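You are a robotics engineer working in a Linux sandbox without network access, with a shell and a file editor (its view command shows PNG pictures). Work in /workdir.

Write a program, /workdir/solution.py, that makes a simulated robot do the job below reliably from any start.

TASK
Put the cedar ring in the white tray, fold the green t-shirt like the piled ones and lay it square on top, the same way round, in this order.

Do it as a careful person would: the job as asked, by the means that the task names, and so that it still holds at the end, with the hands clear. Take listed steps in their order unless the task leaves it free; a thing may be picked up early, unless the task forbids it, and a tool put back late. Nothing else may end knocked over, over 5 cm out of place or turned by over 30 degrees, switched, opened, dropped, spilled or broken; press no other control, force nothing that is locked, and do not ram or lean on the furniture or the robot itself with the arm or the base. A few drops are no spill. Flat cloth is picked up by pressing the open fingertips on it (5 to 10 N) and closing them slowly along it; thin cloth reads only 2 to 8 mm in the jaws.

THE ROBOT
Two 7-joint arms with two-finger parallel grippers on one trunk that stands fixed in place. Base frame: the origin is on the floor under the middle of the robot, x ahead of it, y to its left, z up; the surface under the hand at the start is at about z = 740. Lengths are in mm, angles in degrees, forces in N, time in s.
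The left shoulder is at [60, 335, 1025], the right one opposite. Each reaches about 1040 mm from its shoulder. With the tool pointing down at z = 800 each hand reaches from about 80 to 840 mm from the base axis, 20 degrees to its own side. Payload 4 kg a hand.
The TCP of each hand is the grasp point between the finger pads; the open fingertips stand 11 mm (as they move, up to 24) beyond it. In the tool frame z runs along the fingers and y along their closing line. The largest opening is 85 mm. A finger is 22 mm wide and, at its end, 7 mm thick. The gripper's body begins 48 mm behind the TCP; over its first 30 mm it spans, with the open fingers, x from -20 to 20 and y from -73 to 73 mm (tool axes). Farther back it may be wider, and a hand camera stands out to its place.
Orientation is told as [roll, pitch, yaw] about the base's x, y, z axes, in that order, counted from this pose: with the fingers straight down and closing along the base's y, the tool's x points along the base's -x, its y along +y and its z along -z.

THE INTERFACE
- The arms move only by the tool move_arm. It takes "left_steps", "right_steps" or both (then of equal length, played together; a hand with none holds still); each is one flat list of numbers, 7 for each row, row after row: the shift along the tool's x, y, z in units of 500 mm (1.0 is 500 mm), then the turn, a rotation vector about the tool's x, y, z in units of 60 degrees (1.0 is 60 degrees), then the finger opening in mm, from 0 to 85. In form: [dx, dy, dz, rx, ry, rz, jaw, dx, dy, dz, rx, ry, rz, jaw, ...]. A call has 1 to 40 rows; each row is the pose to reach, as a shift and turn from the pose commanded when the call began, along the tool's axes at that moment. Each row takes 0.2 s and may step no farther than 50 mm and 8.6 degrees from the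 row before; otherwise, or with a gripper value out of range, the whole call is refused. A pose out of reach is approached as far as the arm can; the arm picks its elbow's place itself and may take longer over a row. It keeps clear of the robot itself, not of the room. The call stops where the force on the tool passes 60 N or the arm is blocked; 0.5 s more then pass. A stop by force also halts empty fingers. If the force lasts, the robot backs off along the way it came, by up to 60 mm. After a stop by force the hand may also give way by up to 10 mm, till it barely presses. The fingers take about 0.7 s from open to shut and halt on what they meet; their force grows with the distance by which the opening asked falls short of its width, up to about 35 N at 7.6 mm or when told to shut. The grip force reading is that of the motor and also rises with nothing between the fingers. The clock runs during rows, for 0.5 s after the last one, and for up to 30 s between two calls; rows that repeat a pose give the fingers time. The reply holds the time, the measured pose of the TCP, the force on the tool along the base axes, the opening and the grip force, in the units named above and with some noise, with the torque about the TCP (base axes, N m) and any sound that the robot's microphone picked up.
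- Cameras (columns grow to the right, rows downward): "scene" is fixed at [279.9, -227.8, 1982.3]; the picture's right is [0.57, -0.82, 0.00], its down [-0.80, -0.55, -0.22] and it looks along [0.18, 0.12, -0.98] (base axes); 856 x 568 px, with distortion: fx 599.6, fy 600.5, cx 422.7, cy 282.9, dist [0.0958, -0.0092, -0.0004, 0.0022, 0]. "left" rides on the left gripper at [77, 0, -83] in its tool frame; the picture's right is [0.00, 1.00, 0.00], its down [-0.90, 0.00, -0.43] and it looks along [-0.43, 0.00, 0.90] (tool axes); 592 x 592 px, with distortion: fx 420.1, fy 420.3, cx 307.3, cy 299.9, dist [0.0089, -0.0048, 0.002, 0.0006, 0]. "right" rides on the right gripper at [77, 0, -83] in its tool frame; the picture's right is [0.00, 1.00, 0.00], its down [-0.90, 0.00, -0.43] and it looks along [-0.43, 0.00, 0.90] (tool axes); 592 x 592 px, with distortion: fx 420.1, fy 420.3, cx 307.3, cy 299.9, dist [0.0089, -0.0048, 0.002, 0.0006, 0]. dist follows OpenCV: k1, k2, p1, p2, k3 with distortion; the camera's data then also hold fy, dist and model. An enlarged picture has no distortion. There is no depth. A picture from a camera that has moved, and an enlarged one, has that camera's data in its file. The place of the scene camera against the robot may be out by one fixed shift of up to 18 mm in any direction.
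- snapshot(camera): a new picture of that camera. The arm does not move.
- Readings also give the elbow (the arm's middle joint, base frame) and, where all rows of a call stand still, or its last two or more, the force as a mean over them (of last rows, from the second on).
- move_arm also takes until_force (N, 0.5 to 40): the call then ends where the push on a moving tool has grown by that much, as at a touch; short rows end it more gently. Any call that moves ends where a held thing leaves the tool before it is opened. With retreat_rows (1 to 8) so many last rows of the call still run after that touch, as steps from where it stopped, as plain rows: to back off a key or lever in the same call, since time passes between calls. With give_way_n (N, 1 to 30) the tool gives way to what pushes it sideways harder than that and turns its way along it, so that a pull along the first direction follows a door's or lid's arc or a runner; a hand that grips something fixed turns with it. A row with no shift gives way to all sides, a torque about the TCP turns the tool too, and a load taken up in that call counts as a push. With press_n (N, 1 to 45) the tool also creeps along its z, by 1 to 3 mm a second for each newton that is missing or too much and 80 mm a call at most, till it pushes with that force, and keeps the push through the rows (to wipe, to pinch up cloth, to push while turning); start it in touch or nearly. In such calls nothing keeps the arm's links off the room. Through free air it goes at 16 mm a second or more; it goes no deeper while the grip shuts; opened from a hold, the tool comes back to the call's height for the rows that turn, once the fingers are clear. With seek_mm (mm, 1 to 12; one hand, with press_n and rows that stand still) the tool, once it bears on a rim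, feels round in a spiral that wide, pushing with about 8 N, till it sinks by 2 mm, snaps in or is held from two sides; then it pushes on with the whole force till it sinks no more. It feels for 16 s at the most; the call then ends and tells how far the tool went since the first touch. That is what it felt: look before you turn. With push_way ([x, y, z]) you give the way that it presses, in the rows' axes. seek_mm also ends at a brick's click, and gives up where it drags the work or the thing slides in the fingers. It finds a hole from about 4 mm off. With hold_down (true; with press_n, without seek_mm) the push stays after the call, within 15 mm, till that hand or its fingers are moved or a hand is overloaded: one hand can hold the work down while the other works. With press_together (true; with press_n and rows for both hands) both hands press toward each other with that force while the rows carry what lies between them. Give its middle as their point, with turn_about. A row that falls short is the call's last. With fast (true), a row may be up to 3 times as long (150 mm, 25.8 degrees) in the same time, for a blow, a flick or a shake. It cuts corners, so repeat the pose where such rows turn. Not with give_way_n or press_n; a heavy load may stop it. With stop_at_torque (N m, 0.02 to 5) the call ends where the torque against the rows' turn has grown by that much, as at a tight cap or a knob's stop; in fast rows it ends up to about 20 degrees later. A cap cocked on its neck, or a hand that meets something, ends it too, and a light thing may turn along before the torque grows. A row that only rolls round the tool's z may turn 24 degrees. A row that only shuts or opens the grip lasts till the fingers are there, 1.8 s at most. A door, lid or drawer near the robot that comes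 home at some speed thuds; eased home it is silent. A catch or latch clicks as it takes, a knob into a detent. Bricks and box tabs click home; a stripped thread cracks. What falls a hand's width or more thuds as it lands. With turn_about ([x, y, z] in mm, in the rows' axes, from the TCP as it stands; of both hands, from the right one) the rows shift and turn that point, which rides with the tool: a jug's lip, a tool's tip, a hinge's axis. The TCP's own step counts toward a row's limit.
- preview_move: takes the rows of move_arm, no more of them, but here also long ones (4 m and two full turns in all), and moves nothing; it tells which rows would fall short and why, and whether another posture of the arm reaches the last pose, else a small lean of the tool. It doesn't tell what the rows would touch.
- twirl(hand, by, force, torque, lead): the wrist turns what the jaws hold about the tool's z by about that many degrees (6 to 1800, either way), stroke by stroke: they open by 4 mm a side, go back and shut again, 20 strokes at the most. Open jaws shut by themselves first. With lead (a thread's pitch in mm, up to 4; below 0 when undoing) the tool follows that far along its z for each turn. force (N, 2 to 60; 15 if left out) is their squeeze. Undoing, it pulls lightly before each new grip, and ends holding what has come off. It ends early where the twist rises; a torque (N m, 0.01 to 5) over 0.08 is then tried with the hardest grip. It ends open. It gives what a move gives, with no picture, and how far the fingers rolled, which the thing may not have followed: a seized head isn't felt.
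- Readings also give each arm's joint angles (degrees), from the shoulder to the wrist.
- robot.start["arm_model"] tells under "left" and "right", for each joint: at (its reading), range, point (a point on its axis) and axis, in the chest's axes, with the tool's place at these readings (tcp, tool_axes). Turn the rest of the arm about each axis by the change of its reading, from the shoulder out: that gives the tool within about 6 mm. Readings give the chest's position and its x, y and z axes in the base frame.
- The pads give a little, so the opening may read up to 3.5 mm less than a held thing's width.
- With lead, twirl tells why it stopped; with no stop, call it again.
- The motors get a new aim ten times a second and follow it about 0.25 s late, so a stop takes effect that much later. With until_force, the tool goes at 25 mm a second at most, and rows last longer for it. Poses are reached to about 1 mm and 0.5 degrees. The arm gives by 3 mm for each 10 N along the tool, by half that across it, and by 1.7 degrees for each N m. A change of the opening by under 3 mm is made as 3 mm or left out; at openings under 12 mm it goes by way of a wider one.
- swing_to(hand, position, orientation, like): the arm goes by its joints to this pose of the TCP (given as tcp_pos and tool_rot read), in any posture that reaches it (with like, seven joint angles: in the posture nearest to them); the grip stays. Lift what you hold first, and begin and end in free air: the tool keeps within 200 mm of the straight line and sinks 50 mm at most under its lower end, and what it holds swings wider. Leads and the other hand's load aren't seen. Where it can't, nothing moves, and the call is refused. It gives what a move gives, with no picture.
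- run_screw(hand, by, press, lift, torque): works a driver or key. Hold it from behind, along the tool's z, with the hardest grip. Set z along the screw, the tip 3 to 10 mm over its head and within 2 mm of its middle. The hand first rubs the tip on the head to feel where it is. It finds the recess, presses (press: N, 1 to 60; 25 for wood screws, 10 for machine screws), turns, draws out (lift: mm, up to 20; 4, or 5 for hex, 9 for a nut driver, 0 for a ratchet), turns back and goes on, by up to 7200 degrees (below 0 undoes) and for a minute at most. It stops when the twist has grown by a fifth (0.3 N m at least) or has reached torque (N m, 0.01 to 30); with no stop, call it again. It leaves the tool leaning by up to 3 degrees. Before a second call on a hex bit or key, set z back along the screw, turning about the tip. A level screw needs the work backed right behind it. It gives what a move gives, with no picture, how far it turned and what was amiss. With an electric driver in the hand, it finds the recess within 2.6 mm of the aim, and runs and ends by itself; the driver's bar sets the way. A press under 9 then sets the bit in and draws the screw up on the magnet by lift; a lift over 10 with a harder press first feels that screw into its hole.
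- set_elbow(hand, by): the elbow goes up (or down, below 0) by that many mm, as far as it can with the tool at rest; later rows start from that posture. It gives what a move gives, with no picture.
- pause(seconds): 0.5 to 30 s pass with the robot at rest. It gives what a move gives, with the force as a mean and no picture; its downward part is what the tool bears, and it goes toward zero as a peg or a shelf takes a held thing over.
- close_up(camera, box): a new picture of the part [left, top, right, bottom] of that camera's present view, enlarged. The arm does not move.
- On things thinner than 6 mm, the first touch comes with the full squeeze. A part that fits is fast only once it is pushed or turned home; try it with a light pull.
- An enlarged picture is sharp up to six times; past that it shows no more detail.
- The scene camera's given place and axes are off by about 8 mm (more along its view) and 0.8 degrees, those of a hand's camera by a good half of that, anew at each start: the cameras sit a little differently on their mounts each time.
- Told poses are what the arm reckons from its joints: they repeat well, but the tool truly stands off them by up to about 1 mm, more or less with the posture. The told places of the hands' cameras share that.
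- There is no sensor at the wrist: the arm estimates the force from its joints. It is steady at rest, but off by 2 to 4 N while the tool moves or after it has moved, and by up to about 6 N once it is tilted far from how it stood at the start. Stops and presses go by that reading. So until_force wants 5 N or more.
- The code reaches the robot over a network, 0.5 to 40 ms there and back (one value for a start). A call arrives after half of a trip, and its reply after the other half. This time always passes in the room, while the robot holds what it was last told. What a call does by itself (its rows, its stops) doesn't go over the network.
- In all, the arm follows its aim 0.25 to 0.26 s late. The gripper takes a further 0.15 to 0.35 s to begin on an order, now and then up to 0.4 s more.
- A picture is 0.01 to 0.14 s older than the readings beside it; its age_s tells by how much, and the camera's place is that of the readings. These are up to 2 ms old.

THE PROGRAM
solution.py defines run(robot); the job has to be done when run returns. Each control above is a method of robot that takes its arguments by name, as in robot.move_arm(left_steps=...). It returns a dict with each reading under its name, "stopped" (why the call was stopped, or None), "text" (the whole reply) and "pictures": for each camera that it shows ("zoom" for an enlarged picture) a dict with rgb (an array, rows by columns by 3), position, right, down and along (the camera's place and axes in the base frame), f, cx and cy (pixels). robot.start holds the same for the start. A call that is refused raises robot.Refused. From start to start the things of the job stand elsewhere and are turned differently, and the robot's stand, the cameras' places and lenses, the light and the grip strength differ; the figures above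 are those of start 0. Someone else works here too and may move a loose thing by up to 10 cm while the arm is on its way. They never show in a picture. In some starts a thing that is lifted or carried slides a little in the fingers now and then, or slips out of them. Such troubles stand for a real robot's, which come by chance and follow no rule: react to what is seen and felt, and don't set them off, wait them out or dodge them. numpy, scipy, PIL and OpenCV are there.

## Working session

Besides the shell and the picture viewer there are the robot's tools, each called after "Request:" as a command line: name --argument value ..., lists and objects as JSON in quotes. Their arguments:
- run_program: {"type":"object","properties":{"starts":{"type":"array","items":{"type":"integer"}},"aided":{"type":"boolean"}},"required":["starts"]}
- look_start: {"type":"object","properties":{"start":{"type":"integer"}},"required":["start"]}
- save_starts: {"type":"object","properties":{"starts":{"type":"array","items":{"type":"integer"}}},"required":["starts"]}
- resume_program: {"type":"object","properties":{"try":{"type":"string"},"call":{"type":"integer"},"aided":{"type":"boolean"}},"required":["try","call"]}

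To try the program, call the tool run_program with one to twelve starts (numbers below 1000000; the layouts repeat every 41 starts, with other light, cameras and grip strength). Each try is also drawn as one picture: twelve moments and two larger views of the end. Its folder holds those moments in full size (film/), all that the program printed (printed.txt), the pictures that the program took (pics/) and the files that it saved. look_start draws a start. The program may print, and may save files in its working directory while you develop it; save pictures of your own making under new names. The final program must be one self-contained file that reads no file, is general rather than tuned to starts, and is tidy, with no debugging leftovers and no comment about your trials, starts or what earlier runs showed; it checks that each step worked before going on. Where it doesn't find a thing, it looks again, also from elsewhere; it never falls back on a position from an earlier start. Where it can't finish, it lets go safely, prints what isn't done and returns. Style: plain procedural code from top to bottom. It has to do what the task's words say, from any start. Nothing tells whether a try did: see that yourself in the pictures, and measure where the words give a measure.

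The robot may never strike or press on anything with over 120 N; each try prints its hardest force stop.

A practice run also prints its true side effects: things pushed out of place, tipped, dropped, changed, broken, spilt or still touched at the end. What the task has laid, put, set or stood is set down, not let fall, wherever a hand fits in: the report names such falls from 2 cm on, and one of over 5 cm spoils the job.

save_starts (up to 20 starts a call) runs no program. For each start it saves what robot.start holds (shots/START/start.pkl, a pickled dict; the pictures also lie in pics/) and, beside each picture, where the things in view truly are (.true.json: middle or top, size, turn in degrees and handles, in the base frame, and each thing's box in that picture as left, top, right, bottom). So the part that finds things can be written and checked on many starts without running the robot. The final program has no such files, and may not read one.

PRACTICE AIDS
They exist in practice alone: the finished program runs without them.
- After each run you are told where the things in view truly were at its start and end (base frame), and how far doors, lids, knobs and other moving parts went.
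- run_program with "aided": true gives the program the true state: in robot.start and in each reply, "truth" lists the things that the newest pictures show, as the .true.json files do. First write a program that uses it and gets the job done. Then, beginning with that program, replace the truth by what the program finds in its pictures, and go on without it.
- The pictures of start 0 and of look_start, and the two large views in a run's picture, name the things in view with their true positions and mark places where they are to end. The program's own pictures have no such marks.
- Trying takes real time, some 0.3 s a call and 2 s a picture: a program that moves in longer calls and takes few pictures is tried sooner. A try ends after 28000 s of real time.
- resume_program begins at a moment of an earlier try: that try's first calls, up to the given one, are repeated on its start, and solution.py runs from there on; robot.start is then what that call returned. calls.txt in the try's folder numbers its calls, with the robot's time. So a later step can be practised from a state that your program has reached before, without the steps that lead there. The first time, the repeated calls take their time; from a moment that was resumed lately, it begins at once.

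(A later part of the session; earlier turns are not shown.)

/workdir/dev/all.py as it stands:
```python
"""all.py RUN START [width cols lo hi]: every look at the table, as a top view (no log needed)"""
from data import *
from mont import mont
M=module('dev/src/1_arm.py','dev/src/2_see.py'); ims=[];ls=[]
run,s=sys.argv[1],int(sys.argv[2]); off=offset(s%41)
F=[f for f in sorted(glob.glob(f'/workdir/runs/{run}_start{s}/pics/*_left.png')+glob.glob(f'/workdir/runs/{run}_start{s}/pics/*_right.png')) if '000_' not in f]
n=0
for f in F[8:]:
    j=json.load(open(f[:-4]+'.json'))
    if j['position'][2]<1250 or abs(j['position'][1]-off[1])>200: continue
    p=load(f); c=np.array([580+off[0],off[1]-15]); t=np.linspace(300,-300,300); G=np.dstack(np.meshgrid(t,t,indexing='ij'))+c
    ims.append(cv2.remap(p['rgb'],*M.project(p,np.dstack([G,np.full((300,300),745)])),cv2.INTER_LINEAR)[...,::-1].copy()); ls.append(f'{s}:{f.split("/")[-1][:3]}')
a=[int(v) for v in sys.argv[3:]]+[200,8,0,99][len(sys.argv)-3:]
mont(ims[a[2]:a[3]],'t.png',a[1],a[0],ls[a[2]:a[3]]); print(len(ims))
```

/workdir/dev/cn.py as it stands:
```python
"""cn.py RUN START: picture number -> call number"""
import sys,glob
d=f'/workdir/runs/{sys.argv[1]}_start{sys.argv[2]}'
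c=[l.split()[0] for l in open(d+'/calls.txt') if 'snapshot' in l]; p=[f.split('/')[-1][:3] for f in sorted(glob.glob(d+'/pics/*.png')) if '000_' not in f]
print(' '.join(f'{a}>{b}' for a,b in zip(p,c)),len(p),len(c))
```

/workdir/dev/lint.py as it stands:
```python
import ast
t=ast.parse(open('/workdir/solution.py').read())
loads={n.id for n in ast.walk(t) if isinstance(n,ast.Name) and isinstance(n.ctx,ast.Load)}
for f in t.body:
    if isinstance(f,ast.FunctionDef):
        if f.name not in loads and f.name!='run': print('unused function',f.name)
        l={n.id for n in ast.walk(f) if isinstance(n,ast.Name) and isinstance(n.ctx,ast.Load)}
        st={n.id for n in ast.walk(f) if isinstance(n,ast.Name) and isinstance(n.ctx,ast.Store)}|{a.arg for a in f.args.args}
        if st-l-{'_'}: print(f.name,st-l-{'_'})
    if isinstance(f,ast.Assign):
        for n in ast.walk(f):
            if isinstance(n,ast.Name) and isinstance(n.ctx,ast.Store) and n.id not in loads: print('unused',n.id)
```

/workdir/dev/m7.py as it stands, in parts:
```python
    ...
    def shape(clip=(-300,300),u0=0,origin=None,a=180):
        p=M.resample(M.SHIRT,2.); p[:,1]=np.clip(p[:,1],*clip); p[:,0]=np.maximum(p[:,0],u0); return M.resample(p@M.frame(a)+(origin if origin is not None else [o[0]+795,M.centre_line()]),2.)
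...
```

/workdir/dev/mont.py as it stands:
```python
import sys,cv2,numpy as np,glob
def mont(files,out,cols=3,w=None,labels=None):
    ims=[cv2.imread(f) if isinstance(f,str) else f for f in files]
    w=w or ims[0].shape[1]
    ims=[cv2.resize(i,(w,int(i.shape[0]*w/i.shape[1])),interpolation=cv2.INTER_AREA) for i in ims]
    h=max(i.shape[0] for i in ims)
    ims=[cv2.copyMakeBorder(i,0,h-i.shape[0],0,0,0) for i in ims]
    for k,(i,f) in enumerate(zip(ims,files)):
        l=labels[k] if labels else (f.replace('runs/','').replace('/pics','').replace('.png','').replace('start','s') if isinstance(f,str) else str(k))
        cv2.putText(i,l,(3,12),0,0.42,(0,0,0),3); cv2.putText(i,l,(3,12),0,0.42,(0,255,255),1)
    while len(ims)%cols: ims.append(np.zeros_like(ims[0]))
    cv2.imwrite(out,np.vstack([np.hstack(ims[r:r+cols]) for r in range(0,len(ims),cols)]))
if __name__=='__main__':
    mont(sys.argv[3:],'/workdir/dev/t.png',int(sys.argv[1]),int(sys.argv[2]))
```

Request:
run_program --starts '[700,703,709,712,716,721]'

```text
start 700: the program ran to its end; ended at 348 s after 138 calls; force stops 0; side effects: none; picture: runs/047_start700/film.png
truly, at the start (base frame, mm): cedar ring middle [385.0, 555.0, 790.0], turned -81.0 degrees; tee tray top [617.0, -360.0, 744.0], turned -90.0 degrees; green t-shirt middle [468.0, 104.0, 772.0], its own corners (two of the hem, then the upper outer ends) [[389.0, 100.0, 741.0], [461.0, 109.0, 741.0], [517.0, 6.0, 741.0], [413.0, 181.0, 741.0]], the middle of its top edge [552.0, 82.0, 745.0], 20% lying open; blue shorts middle [621.0, 530.0, 775.0], its own corners (two of the hem, then the upper outer ends) [[572.0, 546.0, 745.0], [614.0, 430.0, 745.0], [655.0, 478.0, 745.0], [652.0, 523.0, 745.0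]], the middle of its top edge [715.0, 559.0, 749.0], 26% lying open; folded orange t-shirt middle [386.0, 560.0, 771.0], turned -89.0 degrees; brush middle [420.0, -385.0, 784.0], turned -88.0 degrees; tub middle [617.0, 530.0, 777.0], turned -90.0 degrees; folded red t-shirt middle [385.0, 552.0, 750.0], turned -91.0 degrees; box leaflet middle [829.0, 345.0, 873.0], turned -90.0 degrees; folded grey shorts middle [386.0, -382.0, 763.0], turned -89.0 degrees; cedar block middle [345.0, -385.0, 779.0], turned -73.0 degrees; folded black shorts middle [373.0, -392.0, 747.0], turned -91.0 degrees
truly, at the end (base frame, mm): cedar ring middle [605.0, -338.0, 752.0], turned -75.0 degrees; tee tray top [617.0, -360.0, 744.0], turned -90.0 degrees; green t-shirt middle [372.0, 567.0, 793.0], its own corners (two of the hem, then the upper outer ends) [[445.0, 582.0, 786.0], [444.0, 530.0, 786.0], [378.0, 592.0, 799.0], [399.0, 535.0, 793.0]], the middle of its top edge [491.0, 561.0, 783.0], 28% lying open; brush middle [420.0, -385.0, 784.0], turned -88.0 degrees; cedar block middle [345.0, -385.0, 779.0], turned -73.0 degrees; folded grey shorts middle [386.0, -382.0, 763.0], turned -89.0 degrees; folded black shorts middle [373.0, -392.0, 747.0], turned -91.0 degrees; white tray middle [617.0, -360.0, 765.0], turned -90.0 degrees
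Setback: stopped in row 1 (left hand): the held thing left the tool; the commanded pose is now the measured one

start 703: the program ran to its end; ended at 338 s after 131 calls; force stops 1, the hardest at 60 N; side effects: none; picture: runs/047_start703/film.png
truly, at the start (base frame, mm): cedar ring middle [435.0, 405.0, 790.0], turned -81.0 degrees; tee tray top [667.0, -510.0, 744.0], turned -90.0 degrees; green t-shirt middle [518.0, -46.0, 772.0], its own corners (two of the hem, then the upper outer ends) [[439.0, -51.0, 741.0], [511.0, -42.0, 741.0], [567.0, -144.0, 741.0], [463.0, 31.0, 741.0]], the middle of its top edge [602.0, -68.0, 745.0], 20% lying open; brush middle [470.0, -535.0, 784.0], turned -88.0 degrees; folded orange t-shirt middle [436.0, 410.0, 771.0], turned -89.0 degrees; folded grey shorts middle [436.0, -532.0, 763.0], turned -89.0 degrees; cedar block middle [395.0, -535.0, 779.0], turned -73.0 degrees; folded red t-shirt middle [435.0, 402.0, 750.0], turned -91.0 degrees; folded black shorts middle [423.0, -542.0, 747.0], turned -91.0 degrees
truly, at the end (base frame, mm): cedar ring middle [649.0, -483.0, 752.0], turned -80.0 degrees; tee tray top [667.0, -510.0, 744.0], turned -90.0 degrees; green t-shirt middle [421.0, 411.0, 793.0], its own corners (two of the hem, then the upper outer ends) [[492.0, 449.0, 787.0], [502.0, 387.0, 790.0], [433.0, 460.0, 800.0], [460.0, 367.0, 791.0]], the middle of its top edge [545.0, 412.0, 783.0], 27% lying open; cedar block middle [395.0, -535.0, 779.0], turned -73.0 degrees; brush middle [470.0, -535.0, 784.0], turned -88.0 degrees; folded grey shorts middle [436.0, -532.0, 763.0], turned -89.0 degrees; folded black shorts middle [423.0, -542.0, 747.0], turned -91.0 degrees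; white tray middle [667.0, -510.0, 765.0], turned -90.0 degrees
Setback: stopped in row 3 (left hand): the force on the tool passed its limit at 60 N (the readings are from after the stop); the commanded pose is now the measured one

start 709: the program ran to its end; ended at 303 s after 122 calls; force stops 0; side effects: none; picture: runs/047_start709/film.png
truly, at the start (base frame, mm): cedar ring middle [485.0, 505.0, 790.0], turned -81.0 degrees; tee tray top [717.0, -410.0, 744.0], turned -90.0 degrees; green t-shirt middle [568.0, 54.0, 772.0], its own corners (two of the hem, then the upper outer ends) [[489.0, 49.0, 741.0], [561.0, 58.0, 741.0], [617.0, -44.0, 741.0], [513.0, 131.0, 741.0]], the middle of its top edge [652.0, 32.0, 745.0], 20% lying open; folded orange t-shirt middle [486.0, 510.0, 771.0], turned -89.0 degrees; folded red t-shirt middle [485.0, 502.0, 750.0], turned -91.0 degrees; cedar block middle [445.0, -435.0, 779.0], turned -73.0 degrees; brush middle [520.0, -435.0, 784.0], turned -88.0 degrees; folded grey shorts middle [486.0, -432.0, 763.0], turned -89.0 degrees; blue shorts middle [721.0, 479.0, 775.0], its own corners (two of the hem, then the upper outer ends) [[672.0, 496.0, 745.0], [714.0, 380.0, 745.0], [755.0, 428.0, 745.0], [752.0, 473.0, 745.0]], the middle of its top edge [815.0, 509.0, 749.0], 26% lying open
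truly, at the end (base frame, mm): cedar ring middle [699.0, -381.0, 752.0], turned -76.0 degrees; tee tray top [717.0, -410.0, 744.0], turned -90.0 degrees; green t-shirt middle [465.0, 509.0, 796.0], its own corners (two of the hem, then the upper outer ends) [[533.0, 532.0, 788.0], [536.0, 492.0, 792.0], [478.0, 530.0, 807.0], [520.0, 498.0, 791.0]], the middle of its top edge [584.0, 508.0, 783.0], 26% lying open; cedar block middle [445.0, -435.0, 779.0], turned -73.0 degrees; brush middle [520.0, -435.0, 784.0], turned -88.0 degrees; folded grey shorts middle [486.0, -432.0, 763.0], turned -89.0 degrees; folded black shorts middle [473.0, -442.0, 747.0], turned -91.0 degrees
Setback: the ring is no longer there
Setback: stopped in row 4 (left hand): the held thing left the tool; the commanded pose is now the measured one

start 712: the program ran to its end; ended at 323 s after 126 calls; force stops 0; side effects: none; picture: runs/047_start712/film.png
truly, at the start (base frame, mm): cedar ring middle [435.0, 455.0, 790.0], turned -81.0 degrees; tee tray top [667.0, -460.0, 744.0], turned -90.0 degrees; green t-shirt middle [518.0, 4.0, 772.0], its own corners (two of the hem, then the upper outer ends) [[439.0, -1.0, 741.0], [511.0, 8.0, 741.0], [567.0, -94.0, 741.0], [463.0, 81.0, 741.0]], the middle of its top edge [602.0, -18.0, 745.0], 20% lying open; folded orange t-shirt middle [436.0, 460.0, 771.0], turned -89.0 degrees; folded red t-shirt middle [435.0, 452.0, 750.0], turned -91.0 degrees; brush middle [470.0, -485.0, 784.0], turned -88.0 degrees; cedar block middle [395.0, -485.0, 779.0], turned -73.0 degrees; folded grey shorts middle [436.0, -482.0, 763.0], turned -89.0 degrees; folded black shorts middle [423.0, -492.0, 747.0], turned -91.0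 degrees
truly, at the end (base frame, mm): cedar ring middle [648.0, -426.0, 752.0], turned -77.0 degrees; tee tray top [667.0, -460.0, 744.0], turned -90.0 degrees; green t-shirt middle [422.0, 461.0, 793.0], its own corners (two of the hem, then the upper outer ends) [[503.0, 467.0, 789.0], [503.0, 438.0, 792.0], [432.0, 501.0, 800.0], [429.0, 448.0, 787.0]], the middle of its top edge [541.0, 464.0, 783.0], 26% lying open; cedar block middle [395.0, -485.0, 779.0], turned -73.0 degrees; brush middle [470.0, -485.0, 784.0], turned -88.0 degrees; folded grey shorts middle [436.0, -482.0, 763.0], turned -89.0 degrees; folded black shorts middle [423.0, -492.0, 747.0], turned -91.0 degrees; white tray middle [667.0, -460.0, 765.0], turned -90.0 degrees

start 716: the program ran to its end; ended at 303 s after 125 calls; force stops 0; side effects: none; picture: runs/047_start716/film.png
truly, at the start (base frame, mm): cedar ring middle [435.0, 405.0, 790.0], turned -81.0 degrees; tee tray top [667.0, -510.0, 744.0], turned -90.0 degrees; green t-shirt middle [512.0, -64.0, 772.0], its own corners (two of the hem, then the upper outer ends) [[591.0, -60.0, 741.0], [519.0, -69.0, 741.0], [463.0, 34.0, 741.0], [567.0, -141.0, 741.0]], the middle of its top edge [428.0, -42.0, 745.0], 20% lying open; brush middle [470.0, -535.0, 784.0], turned -88.0 degrees; cedar block middle [395.0, -535.0, 779.0], turned -73.0 degrees; folded grey shorts middle [436.0, -532.0, 763.0], turned -89.0 degrees; folded black shorts middle [423.0, -542.0, 747.0], turned -91.0 degrees
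truly, at the end (base frame, mm): cedar ring middle [654.0, -484.0, 752.0], turned -80.0 degrees; tee tray top [667.0, -510.0, 744.0], turned -90.0 degrees; green t-shirt middle [415.0, 416.0, 793.0], its own corners (two of the hem, then the upper outer ends) [[504.0, 444.0, 792.0], [500.0, 378.0, 791.0], [426.0, 457.0, 799.0], [470.0, 403.0, 787.0]], the middle of its top edge [526.0, 408.0, 784.0], 27% lying open; cedar block middle [395.0, -535.0, 779.0], turned -73.0 degrees; brush middle [470.0, -535.0, 784.0], turned -88.0 degrees; folded grey shorts middle [436.0, -532.0, 763.0], turned -89.0 degrees; folded black shorts middle [423.0, -542.0, 747.0], turned -91.0 degrees; white tray middle [667.0, -510.0, 765.0], turned -90.0 degrees

start 721: the program ran to its end; ended at 332 s after 125 calls; force stops 0; side effects: none; picture: runs/047_start721/film.png
truly, at the start (base frame, mm): cedar ring middle [435.0, 505.0, 790.0], turned -81.0 degrees; tee tray top [667.0, -410.0, 744.0], turned -90.0 degrees; green t-shirt middle [518.0, 54.0, 772.0], its own corners (two of the hem, then the upper outer ends) [[439.0, 49.0, 741.0], [511.0, 58.0, 741.0], [567.0, -44.0, 741.0], [463.0, 131.0, 741.0]], the middle of its top edge [602.0, 32.0, 745.0], 20% lying open; folded orange t-shirt middle [436.0, 510.0, 771.0], turned -89.0 degrees; brush middle [470.0, -435.0, 784.0], turned -88.0 degrees; cedar block middle [395.0, -435.0, 779.0], turned -73.0 degrees; folded grey shorts middle [436.0, -432.0, 763.0], turned -89.0 degrees
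truly, at the end (base frame, mm): cedar ring middle [651.0, -387.0, 752.0], turned -77.0 degrees; tee tray top [667.0, -410.0, 744.0], turned -90.0 degrees; green t-shirt middle [424.0, 511.0, 793.0], its own corners (two of the hem, then the upper outer ends) [[515.0, 541.0, 794.0], [523.0, 488.0, 792.0], [418.0, 556.0, 802.0], [477.0, 475.0, 793.0]], the middle of its top edge [534.0, 497.0, 788.0], 26% lying open; cedar block middle [395.0, -435.0, 779.0], turned -73.0 degrees; brush middle [470.0, -435.0, 784.0], turned -88.0 degrees; folded grey shorts middle [436.0, -432.0, 763.0], turned -89.0 degrees; folded black shorts middle [423.0, -442.0, 747.0], turned -91.0 degrees; white tray middle [667.0, -410.0, 765.0], turned -90.0 degrees
```

```bash
cd /workdir/dev; python fin.py 047 - 290 6; cp t.png t1.png; python all.py 047 703 145 12 ; cp t.png t2.png; for s in 700 703 709; do echo $s; awk '{printf "%s:%s:%s ", $1,$2,substr($4,1,2)}' ../runs/047_start$s/calls.txt | cut -c1-$([ $s = 703 ] && echo 2000 || echo 620); echo; done; python cn.py 047 703; python - <<'E'
import cv2,numpy as np
a,b=cv2.imread('/workdir/dev/t1.png'),cv2.imread('/workdir/dev/t2.png'); w=max(a.shape[1],b.shape[1])
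cv2.imwrite('/workdir/dev/t.png',np.vstack([np.pad(i,((0,0),(0,w-i.shape[1]),(0,0))) for i in (a,b)]))
E
```

```text
047 700 173 size [235. 190.] want [226. 186.] mid [1. 4.] ang -3 miss [ 5. 11.  5. -2.] fill 0.90 bulge [10.  2.  2.  3.] mark [-43.  16.] OK
047 703 165 size [234. 181.] want [222. 183.] mid [0. 0.] ang 1 miss [5. 0. 6. 1.] fill 0.90 bulge [7. 2. 2. 6.] mark [-45.   3.] OK
047 709 154 size [232. 186.] want [224. 185.] mid [-4. -6.] ang -1 miss [-1. -4.  8.  5.] fill 0.89 bulge [12. -0.  1.  6.] mark [-41.   3.] OK
047 712 159 size [223. 177.] want [221. 183.] mid [-2.  0.] ang 0 miss [-0. -2.  3. -3.] fill 0.92 bulge [6. 1. 2. 4.] mark [-47.   9.] OK
047 716 159 size [224. 183.] want [224. 186.] mid [-9.  3.] ang -0 miss [-9.  2.  9. -5.] fill 0.91 bulge [11.  2.  1.  2.] mark [-50.   6.] OK
047 721 158 size [213. 176.] want [216. 178.] mid [-1.  1.] ang 1 miss [-3. -0. -1. -1.] fill 0.91 bulge [9. 2. 2. 2.] mark [-51.  -3.] OK
8
700
1:7.4:sw 2:14.9:sw 3:17.9:mo 4:18.0:sn 5:21.9:mo 6:21.9:sn 7:25.1:mo 8:25.1:sn 9:25.2:sn 10:27.7:mo 11:27.7:sn 12:30.2:mo 13:30.2:sn 14:31.0:mo 15:34.9:mo 16:34.9:sn 17:36.1:mo 18:38.5:mo 19:40.5:mo 20:41.2:mo 21:41.6:mo 22:44.5:mo 23:46.5:mo 24:46.5:sn 25:47.3:mo 26:50.2:mo 27:50.2:sn 28:51.4:mo 29:54.0:mo 30:56.0:mo 31:56.7:mo 32:61.6:mo 33:63.6:mo 34:65.9:mo 35:68.0:mo 36:68.1:sn 37:70.7:mo 38:70.7:sn 39:71.5:mo 40:75.4:mo 41:75.4:sn 42:76.6:mo 43:78.9:mo 44:80.9:mo 45:81.6:mo 46:86.8:mo 47:88.7:mo 48:91.5:mo 49:94.3:mo 50:97.7:sw 51:97.8:sn 52:98.5:mo 53:98.5:sn 54:101.0:mo 55:105.9:sw 56:105.9:sn 57:107.9:mo

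703
1:7.5:sw 2:15.1:sw 3:18.2:mo 4:18.2:sn 5:22.2:mo 6:22.2:sn 7:25.4:mo 8:25.4:sn 9:25.5:sn 10:29.1:mo 11:29.1:sn 12:31.5:mo 13:31.5:sn 14:32.3:mo 15:35.4:mo 16:35.5:sn 17:36.6:mo 18:39.0:mo 19:41.1:mo 20:41.8:mo 21:44.9:mo 22:46.8:mo 23:49.1:mo 24:52.2:mo 25:52.2:sn 26:55.0:mo 27:55.0:sn 28:55.8:mo 29:60.4:mo 30:60.4:sn 31:61.6:mo 32:64.1:mo 33:66.1:mo 34:66.9:mo 35:73.2:mo 36:74.9:mo 37:77.2:mo 38:79.8:mo 39:79.8:sn 40:80.6:mo 41:80.6:sn 42:83.1:mo 43:83.1:sn 44:85.8:mo 45:87.4:mo 46:90.9:mo 47:92.4:mo 48:95.1:mo 49:95.1:sn 50:98.5:mo 51:98.5:sn 52:104.9:mo 53:106.5:mo 54:112.7:mo 55:121.3:mo 56:123.8:mo 57:126.3:mo 58:129.6:mo 59:129.6:sn 60:133.4:mo 61:134.9:mo 62:141.4:mo 63:145.3:mo 64:147.4:mo 65:151.2:mo 66:153.9:mo 67:157.6:mo 68:157.6:sn 69:162.5:mo 70:164.2:mo 71:166.5:mo 72:170.4:mo 73:172.1:mo 74:178.2:mo 75:180.8:mo 76:183.9:mo 77:183.9:sn 78:187.7:mo 79:189.2:mo 80:190.6:mo 81:193.7:mo 82:196.4:mo 83:196.4:sn 84:200.2:mo 85:201.7:mo 86:203.6:mo 87:208.2:mo 88:212.1:mo 89:215.2:mo 90:215.2:sn 91:219.8:mo 92:221.3:mo 93:227.6:mo 94:232.1:mo 95:235.2:mo 96:238.1:mo 97:238.2:sn 98:243.0:mo 99:244.7:mo 100:250.9:mo 101:256.0:mo 102:258.4:mo 103:262.9:mo 104:266.0:mo 105:266.0:sn 106:268.7:mo 107:271.3:sw 108:271.3:sn 109:275.6:mo 110:277.4:mo 111:279.5:mo 112:286.1:mo 113:289.5:mo 114:293.8:mo 115:297.7:mo 116:297.8:sn 117:302.8:mo 118:305.6:mo 119:308.3:mo 120:311.2:mo 121:313.9:mo 122:316.7:mo 123:319.4:mo 124:322.8:mo 125:325.5:mo 126:328.2:mo 127:331.0:mo 128:332.7:mo 129:334.8:mo 130:337.8:sw 131:337.8:sn 

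709
1:7.5:sw 2:14.9:sw 3:17.4:mo 4:17.4:sn 5:20.6:mo 6:20.6:sn 7:23.7:mo 8:23.7:sn 9:23.8:sn 10:26.4:mo 11:26.4:sn 12:28.8:mo 13:28.8:sn 14:29.6:mo 15:33.3:mo 16:33.3:sn 17:34.4:mo 18:36.8:mo 19:39.0:mo 20:39.8:mo 21:44.5:mo 22:46.3:mo 23:48.4:mo 24:51.3:mo 25:51.3:sn 26:54.5:mo 27:54.5:sn 28:56.0:mo 29:59.9:mo 30:59.9:sn 31:62.3:mo 32:65.4:mo 33:65.4:sn 34:68.5:mo 35:68.5:sn 36:69.3:mo 37:73.4:mo 38:73.5:sn 39:74.6:mo 40:77.1:mo 41:79.1:mo 42:79.8:mo 43:85.3:mo 44:87.2:mo 45:89.5:mo 46:92.9:mo 47:92.9:sn 48:93.7:mo 49:93.7:sn 50:95.5:mo 51:95.5:sn 52:98.2:mo 53:99.7:mo 54:103.2:mo 55:105.2:mo 56:107.3:mo 57:107.3:sn

006>4 009>6 011>8 012>9 015>11 017>13 021>16 033>25 035>27 039>30 051>39 053>41 055>43 063>49 066>51 078>59 089>68 101>77 108>83 116>90 125>97 135>105 138>108 148>116 165>131 25 25
```

View /workdir/dev/t.png

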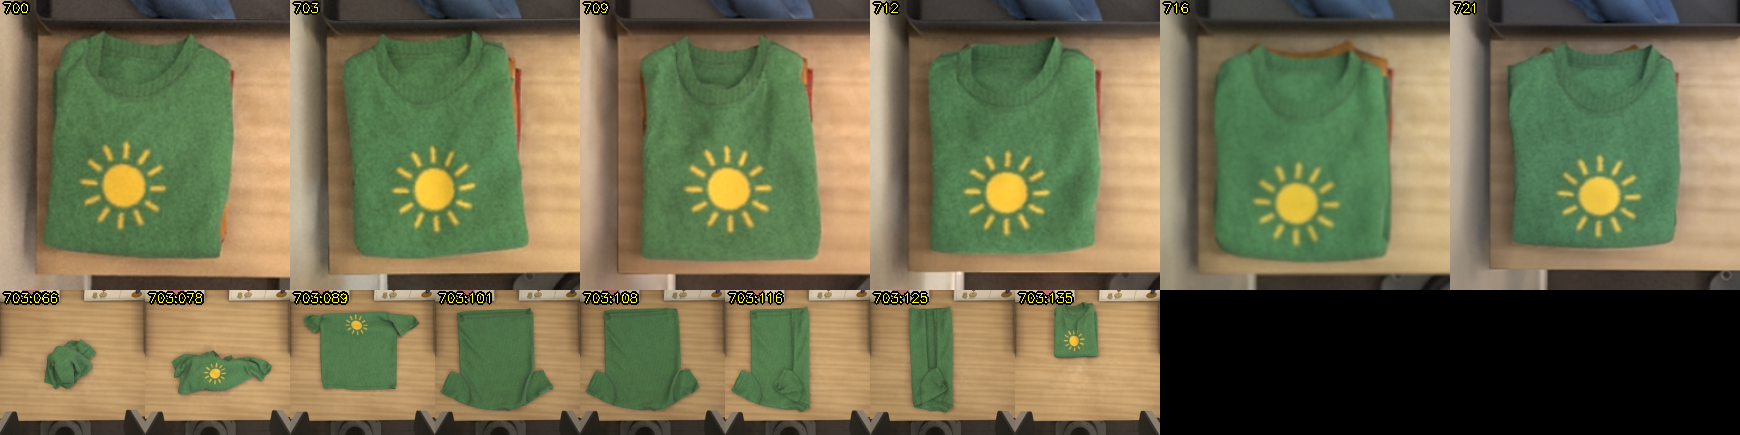

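```bash
cd /workdir/dev; P=../runs/047_start709/pics; python mont.py 5 300 $(ls $P/*.png | sed -n 11,15p); cmp ../solution.py final_047.py && echo same
```

```text
same
```

View /workdir/dev/t.png

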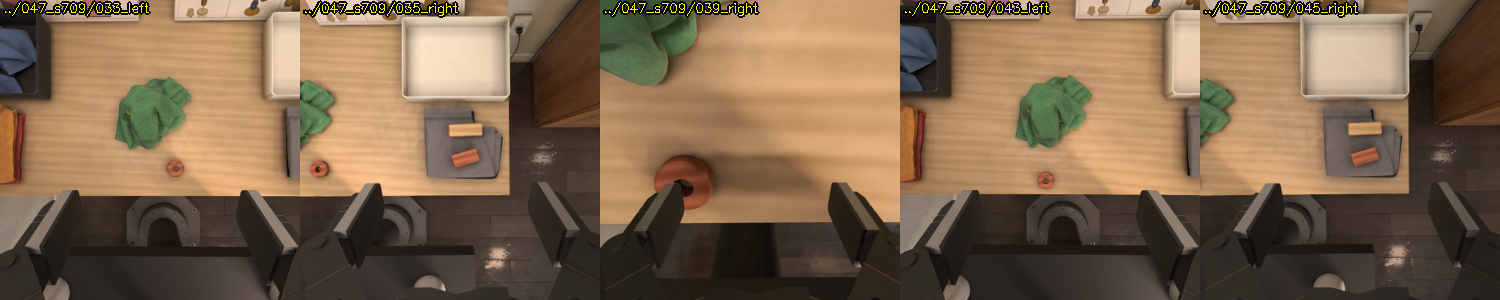

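Request:
run_program --starts '[701,705,718,723,731,738]'

```text
start 701: the program ran to its end; ended at 330 s after 127 calls; force stops 0; side effects: none; picture: runs/048_start701/film.png
truly, at the start (base frame, mm): cedar ring middle [385.0, 605.0, 790.0], turned -81.0 degrees; tee tray top [617.0, -310.0, 744.0], turned -90.0 degrees; green t-shirt middle [468.0, 154.0, 772.0], its own corners (two of the hem, then the upper outer ends) [[389.0, 150.0, 741.0], [461.0, 159.0, 741.0], [517.0, 56.0, 741.0], [413.0, 231.0, 741.0]], the middle of its top edge [552.0, 132.0, 745.0], 20% lying open; folded orange t-shirt middle [386.0, 610.0, 771.0], turned -89.0 degrees; brush middle [420.0, -335.0, 784.0], turned -88.0 degrees; cedar block middle [345.0, -335.0, 779.0], turned -73.0 degrees; folded grey shorts middle [386.0, -332.0, 763.0], turned -89.0 degrees; folded red t-shirt middle [385.0, 602.0, 750.0], turned -91.0 degrees; folded black shorts middle [373.0, -342.0, 747.0], turned -91.0 degrees
truly, at the end (base frame, mm): cedar ring middle [600.0, -284.0, 752.0], turned -77.0 degrees; tee tray top [617.0, -310.0, 744.0], turned -90.0 degrees; green t-shirt middle [370.0, 608.0, 793.0], its own corners (two of the hem, then the upper outer ends) [[455.0, 626.0, 788.0], [460.0, 580.0, 790.0], [372.0, 639.0, 800.0], [376.0, 596.0, 787.0]], the middle of its top edge [481.0, 615.0, 783.0], 26% lying open; brush middle [420.0, -335.0, 784.0], turned -88.0 degrees; cedar block middle [345.0, -335.0, 779.0], turned -73.0 degrees; folded grey shorts middle [386.0, -332.0, 763.0], turned -89.0 degrees; folded black shorts middle [373.0, -342.0, 747.0], turned -91.0 degrees; white tray middle [617.0, -310.0, 765.0], turned -90.0 degrees

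start 705: the program ran to its end; ended at 322 s after 122 calls; force stops 0; side effects: none; picture: runs/048_start705/film.png
truly, at the start (base frame, mm): cedar ring middle [535.0, 605.0, 790.0], turned -81.0 degrees; tee tray top [767.0, -310.0, 744.0], turned -90.0 degrees; green t-shirt middle [612.0, 136.0, 772.0], its own corners (two of the hem, then the upper outer ends) [[691.0, 140.0, 741.0], [619.0, 131.0, 741.0], [563.0, 234.0, 741.0], [667.0, 59.0, 741.0]], the middle of its top edge [528.0, 158.0, 745.0], 20% lying open; folded orange t-shirt middle [536.0, 610.0, 771.0], turned -89.0 degrees; folded red t-shirt middle [535.0, 602.0, 750.0], turned -91.0 degrees; cedar block middle [495.0, -335.0, 779.0], turned -73.0 degrees; brush middle [570.0, -335.0, 784.0], turned -88.0 degrees; folded grey shorts middle [536.0, -332.0, 763.0], turned -89.0 degrees; folded black shorts middle [523.0, -342.0, 747.0], turned -91.0 degrees; blue shorts middle [771.0, 580.0, 775.0], its own corners (two of the hem, then the upper outer ends) [[722.0, 596.0, 745.0], [764.0, 480.0, 745.0], [805.0, 529.0, 745.0], [802.0, 573.0, 745.0]], the middle of its top edge [865.0, 609.0, 749.0], 26% lying open
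truly, at the end (base frame, mm): cedar ring middle [750.0, -286.0, 752.0], turned -75.0 degrees; tee tray top [767.0, -310.0, 744.0], turned -90.0 degrees; green t-shirt middle [522.0, 610.0, 793.0], its own corners (two of the hem, then the upper outer ends) [[595.0, 617.0, 785.0], [596.0, 580.0, 787.0], [534.0, 643.0, 805.0], [531.0, 630.0, 791.0]], the middle of its top edge [646.0, 605.0, 783.0], 27% lying open; cedar block middle [495.0, -335.0, 779.0], turned -73.0 degrees; brush middle [570.0, -335.0, 784.0], turned -88.0 degrees; folded grey shorts middle [536.0, -332.0, 763.0], turned -89.0 degrees; folded black shorts middle [523.0, -342.0, 747.0], turned -91.0 degrees

start 718: the program ran to its end; ended at 316 s after 123 calls; force stops 0; side effects: none; picture: runs/048_start718/film.png
truly, at the start (base frame, mm): cedar ring middle [535.0, 605.0, 790.0], turned -81.0 degrees; tee tray top [767.0, -310.0, 744.0], turned -90.0 degrees; green t-shirt middle [612.0, 136.0, 772.0], its own corners (two of the hem, then the upper outer ends) [[691.0, 140.0, 741.0], [619.0, 131.0, 741.0], [563.0, 234.0, 741.0], [667.0, 59.0, 741.0]], the middle of its top edge [528.0, 158.0, 745.0], 20% lying open; cedar block middle [495.0, -335.0, 779.0], turned -73.0 degrees; folded grey shorts middle [536.0, -332.0, 763.0], turned -89.0 degrees; brush middle [570.0, -335.0, 784.0], turned -88.0 degrees; folded black shorts middle [523.0, -342.0, 747.0], turned -91.0 degrees
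truly, at the end (base frame, mm): cedar ring middle [753.0, -280.0, 752.0], turned -75.0 degrees; tee tray top [767.0, -310.0, 744.0], turned -90.0 degrees; green t-shirt middle [519.0, 611.0, 794.0], its own corners (two of the hem, then the upper outer ends) [[591.0, 628.0, 791.0], [601.0, 584.0, 791.0], [522.0, 641.0, 801.0], [524.0, 645.0, 791.0]], the middle of its top edge [638.0, 610.0, 783.0], 27% lying open; cedar block middle [495.0, -335.0, 779.0], turned -73.0 degrees; brush middle [570.0, -335.0, 784.0], turned -88.0 degrees; folded grey shorts middle [536.0, -332.0, 763.0], turned -89.0 degrees; folded black shorts middle [523.0, -342.0, 747.0], turned -91.0 degrees

start 723: the program ran to its end; ended at 697 s after 252 calls; force stops 0; side effects: none; picture: runs/048_start723/film.png
truly, at the start (base frame, mm): cedar ring middle [485.0, 455.0, 790.0], turned -81.0 degrees; tee tray top [717.0, -460.0, 744.0], turned -90.0 degrees; green t-shirt middle [562.0, -14.0, 772.0], its own corners (two of the hem, then the upper outer ends) [[641.0, -10.0, 741.0], [569.0, -19.0, 741.0], [513.0, 84.0, 741.0], [617.0, -91.0, 741.0]], the middle of its top edge [478.0, 8.0, 745.0], 20% lying open; folded orange t-shirt middle [486.0, 460.0, 771.0], turned -89.0 degrees; folded red t-shirt middle [485.0, 452.0, 750.0], turned -91.0 degrees; blue shorts middle [721.0, 429.0, 775.0], its own corners (two of the hem, then the upper outer ends) [[672.0, 446.0, 745.0], [714.0, 330.0, 745.0], [755.0, 378.0, 745.0], [752.0, 423.0, 745.0]], the middle of its top edge [815.0, 459.0, 749.0], 26% lying open; tub middle [717.0, 430.0, 777.0], turned -90.0 degrees
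truly, at the end (base frame, mm): green t-shirt middle [470.0, 455.0, 793.0], its own corners (two of the hem, then the upper outer ends) [[552.0, 475.0, 789.0], [548.0, 422.0, 790.0], [510.0, 480.0, 796.0], [459.0, 410.0, 790.0]], the middle of its top edge [599.0, 468.0, 783.0], 29% lying open; cedar block middle [445.0, -485.0, 779.0], turned -73.0 degrees; brush middle [520.0, -485.0, 784.0], turned -88.0 degrees; folded grey shorts middle [486.0, -482.0, 763.0], turned -89.0 degrees; folded black shorts middle [473.0, -492.0, 747.0], turned -91.0 degrees

start 731: the program ran to its end; ended at 357 s after 142 calls; force stops 0; side effects: none; picture: runs/048_start731/film.png
truly, at the start (base frame, mm): cedar ring middle [535.0, 555.0, 790.0], turned -81.0 degrees; tee tray top [767.0, -360.0, 744.0], turned -90.0 degrees; green t-shirt middle [618.0, 104.0, 772.0], its own corners (two of the hem, then the upper outer ends) [[539.0, 99.0, 741.0], [611.0, 108.0, 741.0], [667.0, 6.0, 741.0], [563.0, 181.0, 741.0]], the middle of its top edge [702.0, 82.0, 745.0], 20% lying open; cedar block middle [495.0, -385.0, 779.0], turned -73.0 degrees; folded grey shorts middle [536.0, -382.0, 763.0], turned -89.0 degrees; brush middle [570.0, -385.0, 784.0], turned -88.0 degrees; folded black shorts middle [523.0, -392.0, 747.0], turned -91.0 degrees; folded orange t-shirt middle [536.0, 560.0, 771.0], turned -89.0 degrees; folded red t-shirt middle [535.0, 552.0, 750.0], turned -91.0 degrees
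truly, at the end (base frame, mm): cedar ring middle [755.0, -327.0, 752.0], turned -75.0 degrees; tee tray top [768.0, -360.0, 744.0], turned -90.0 degrees; green t-shirt middle [519.0, 566.0, 793.0], its own corners (two of the hem, then the upper outer ends) [[604.0, 584.0, 793.0], [609.0, 545.0, 791.0], [521.0, 576.0, 800.0], [559.0, 566.0, 787.0]], the middle of its top edge [633.0, 554.0, 783.0], 27% lying open; cedar block middle [495.0, -385.0, 779.0], turned -73.0 degrees; brush middle [570.0, -385.0, 784.0], turned -88.0 degrees; folded grey shorts middle [536.0, -382.0, 763.0], turned -89.0 degrees; folded black shorts middle [523.0, -392.0, 747.0], turned -91.0 degrees
Setback: the ring is no longer there
Setback: stopped in row 9 (right hand): the held thing left the tool; the commanded pose is now the measured one

start 738: the program ran to its end; ended at 304 s after 123 calls; force stops 0; side effects: none; picture: runs/048_start738/film.png
truly, at the start (base frame, mm): cedar ring middle [485.0, 405.0, 790.0], turned -81.0 degrees; tee tray top [717.0, -510.0, 744.0], turned -90.0 degrees; green t-shirt middle [562.0, -64.0, 772.0], its own corners (two of the hem, then the upper outer ends) [[641.0, -60.0, 741.0], [569.0, -69.0, 741.0], [513.0, 34.0, 741.0], [617.0, -141.0, 741.0]], the middle of its top edge [478.0, -42.0, 745.0], 20% lying open; folded orange t-shirt middle [486.0, 410.0, 771.0], turned -89.0 degrees; folded red t-shirt middle [485.0, 402.0, 750.0], turned -91.0 degrees; cedar block middle [445.0, -535.0, 779.0], turned -73.0 degrees
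truly, at the end (base frame, mm): cedar ring middle [697.0, -487.0, 752.0], turned -76.0 degrees; tee tray top [717.0, -510.0, 744.0], turned -90.0 degrees; green t-shirt middle [474.0, 405.0, 793.0], its own corners (two of the hem, then the upper outer ends) [[550.0, 413.0, 789.0], [549.0, 385.0, 790.0], [500.0, 427.0, 797.0], [530.0, 369.0, 796.0]], the middle of its top edge [592.0, 405.0, 783.0], 27% lying open; cedar block middle [445.0, -535.0, 779.0], turned -73.0 degrees; brush middle [520.0, -535.0, 784.0], turned -88.0 degrees; folded grey shorts middle [486.0, -532.0, 763.0], turned -89.0 degrees; folded black shorts middle [473.0, -542.0, 747.0], turned -91.0 degrees
```

```bash
cd /workdir/dev; python fin.py 048 - 290 6; cp t.png t1.png; python all.py 048 723 145 12 ; cp t.png t2.png; P=../runs/048_start731/pics; Q=../runs/048_start723; python mont.py 8 217 $(ls $Q/pics/*_right.png | sed -n 5p) $(ls $Q/film/*.png | tail -1) $(ls $P/*_right.png | sed -n 3,10p | tail -6); cp t.png t3.png; python - <<'E'
import cv2,numpy as np
I=[cv2.imread(f'/workdir/dev/t{k}.png') for k in (1,2,3)]; w=max(i.shape[1] for i in I)
cv2.imwrite('/workdir/dev/t.png',np.vstack([np.pad(i,((0,0),(0,w-i.shape[1]),(0,0))) for i in I]))
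E
cmp ../solution.py final_047.py && echo same
```

```text
048 701 161 size [224. 181.] want [222. 183.] mid [-4. -5.] ang -2 miss [-5. -2.  5.  3.] fill 0.91 bulge [11.  1.  1.  3.] mark [-51.  10.] OK
048 705 156 size [232. 180.] want [223. 185.] mid [ 4. -4.] ang -1 miss [ 7. -5.  1.  1.] fill 0.91 bulge [9. 1. 1. 3.] mark [-42.   8.] OK
048 718 157 size [231. 183.] want [225. 186.] mid [-3. -2.] ang 0 miss [-0. -3.  6.  0.] fill 0.91 bulge [8. 3. 1. 3.] mark [-43.   8.] OK
048 723 299 size [239. 195.] want [225. 187.] mid [ 3. -6.] ang 0 miss [10. -2.  3. 10.] fill 0.89 bulge [9. 2. 4. 3.] mark [-44.   9.] OK
048 731 179 size [221. 194.] want [226. 187.] mid [-6.  3.] ang -1 miss [-8.  6.  4.  1.] fill 0.90 bulge [8. 2. 3. 3.] mark [-52.   6.] OK
048 738 157 size [230. 177.] want [222. 184.] mid [ 0. -4.] ang -1 miss [ 4. -8.  4.  1.] fill 0.92 bulge [9. 1. 2. 1.] mark [-42.   8.] OK
22
same
```

View /workdir/dev/t.png

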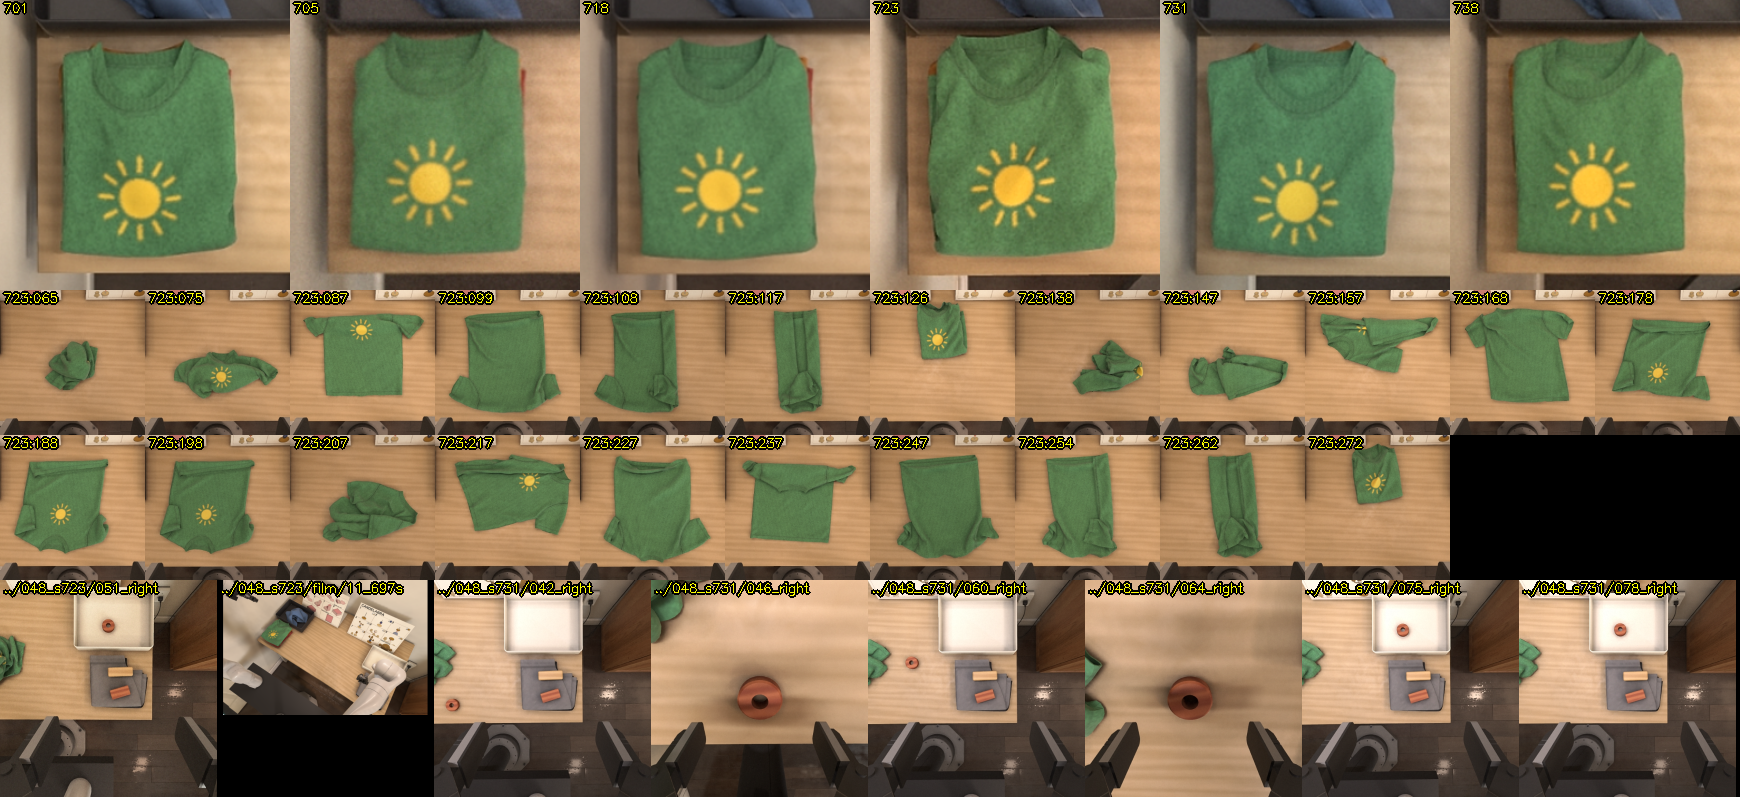

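View /workdir/runs/048_start723/film.png

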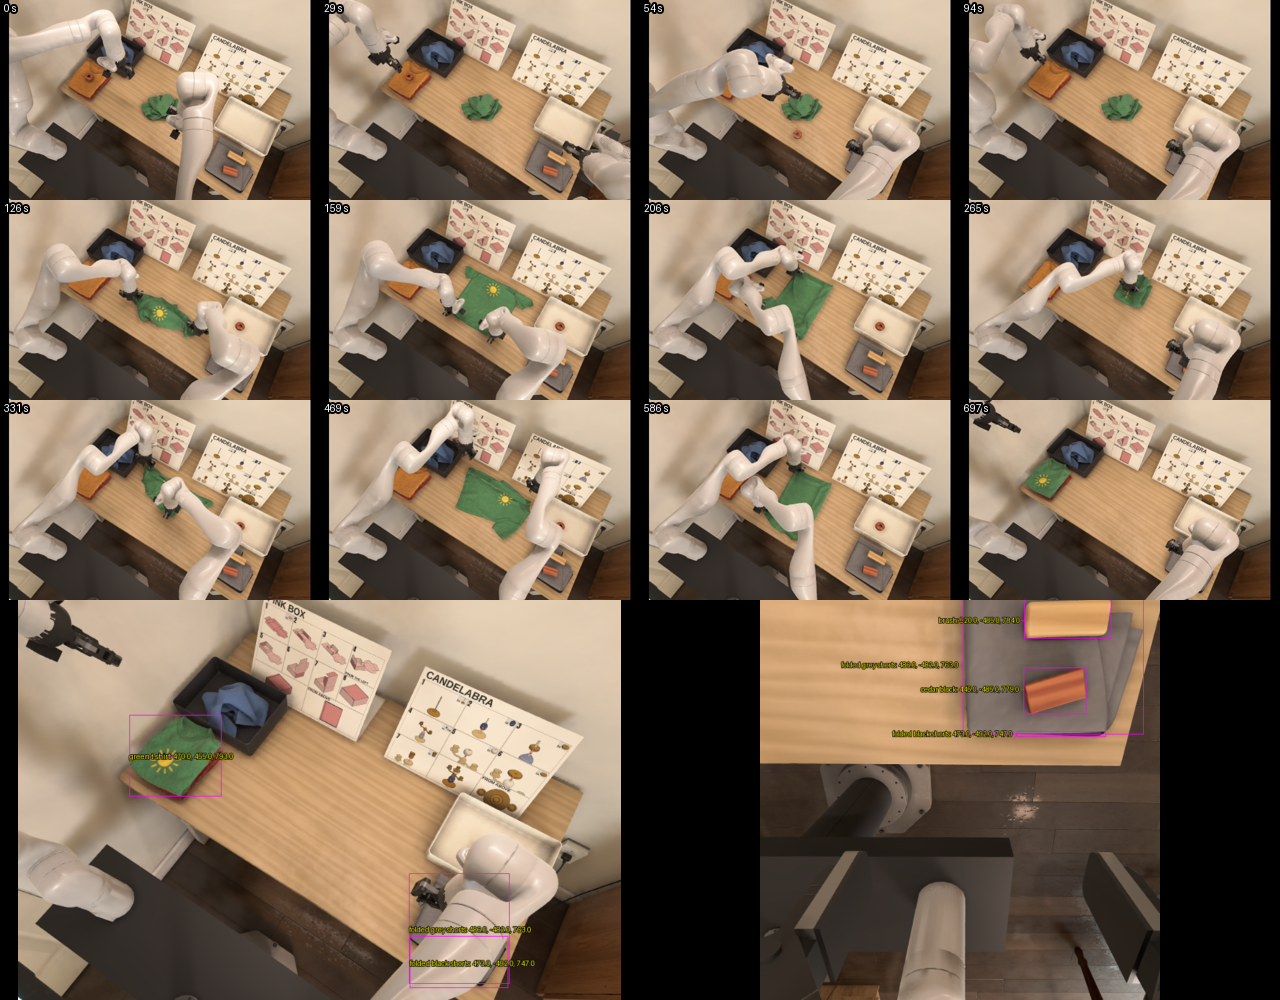

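```bash
cd /workdir/dev; python mont.py 7 240 $(ls ../runs/048_start731/pics/*.png | sed -n 9,12p) $(ls ../runs/047_start700/pics/*.png | sed -n 9,11p); cp t.png t1.png; python all.py 047 709 160 10; python - <<'E'
import cv2,numpy as np
I=[cv2.imread(f'/workdir/dev/{k}.png') for k in ('t1','t')]; w=max(i.shape[1] for i in I)
cv2.imwrite('/workdir/dev/t.png',np.vstack([np.pad(i,((0,0),(0,w-i.shape[1]),(0,0))) for i in I]))
E
awk '$1>56 {printf "%s:%s:%s ", $1,$2,substr($4,1,2)}' ../runs/047_start709/calls.txt | cut -c1-700; echo; python lint.py; cmp ../solution.py ../runs/048_start738/solution.py && cmp ../solution.py ../runs/047_start700/solution.py && echo "solution.py is the file that was tried"; grep -nE "open\(|truth|start [0-9]|trial" ../solution.py
```

```text
8
57:107.3:sn 58:110.7:mo 59:110.7:sn 60:117.1:mo 61:118.7:mo 62:124.9:mo 63:133.4:mo 64:136.9:mo 65:140.3:mo 66:143.1:mo 67:143.1:sn 68:146.6:mo 69:148.1:mo 70:150.0:mo 71:153.1:mo 72:155.5:mo 73:159.2:mo 74:161.7:mo 75:164.6:mo 76:164.7:sn 77:168.8:mo 78:170.5:mo 79:172.3:mo 80:176.2:mo 81:177.3:mo 82:183.4:mo 83:185.9:mo 84:189.0:mo 85:189.0:sn 86:193.7:mo 87:195.4:mo 88:201.7:mo 89:206.2:mo 90:210.2:mo 91:214.0:mo 92:214.0:sn 93:218.7:mo 94:220.4:mo 95:226.6:mo 96:230.2:mo 97:233.1:mo 98:235.8:mo 99:235.8:sn 100:239.9:mo 101:241.6:mo 102:243.5:mo 103:248.7:mo 104:250.7:mo 105:255.2:mo 106:258.2:mo 107:258.3:sn 108:261.8:mo 109:261.8:sn 110:266.2:mo 111:267.8:mo 112:269.9:mo 113:277.1:mo 11

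solution.py is the file that was tried
```

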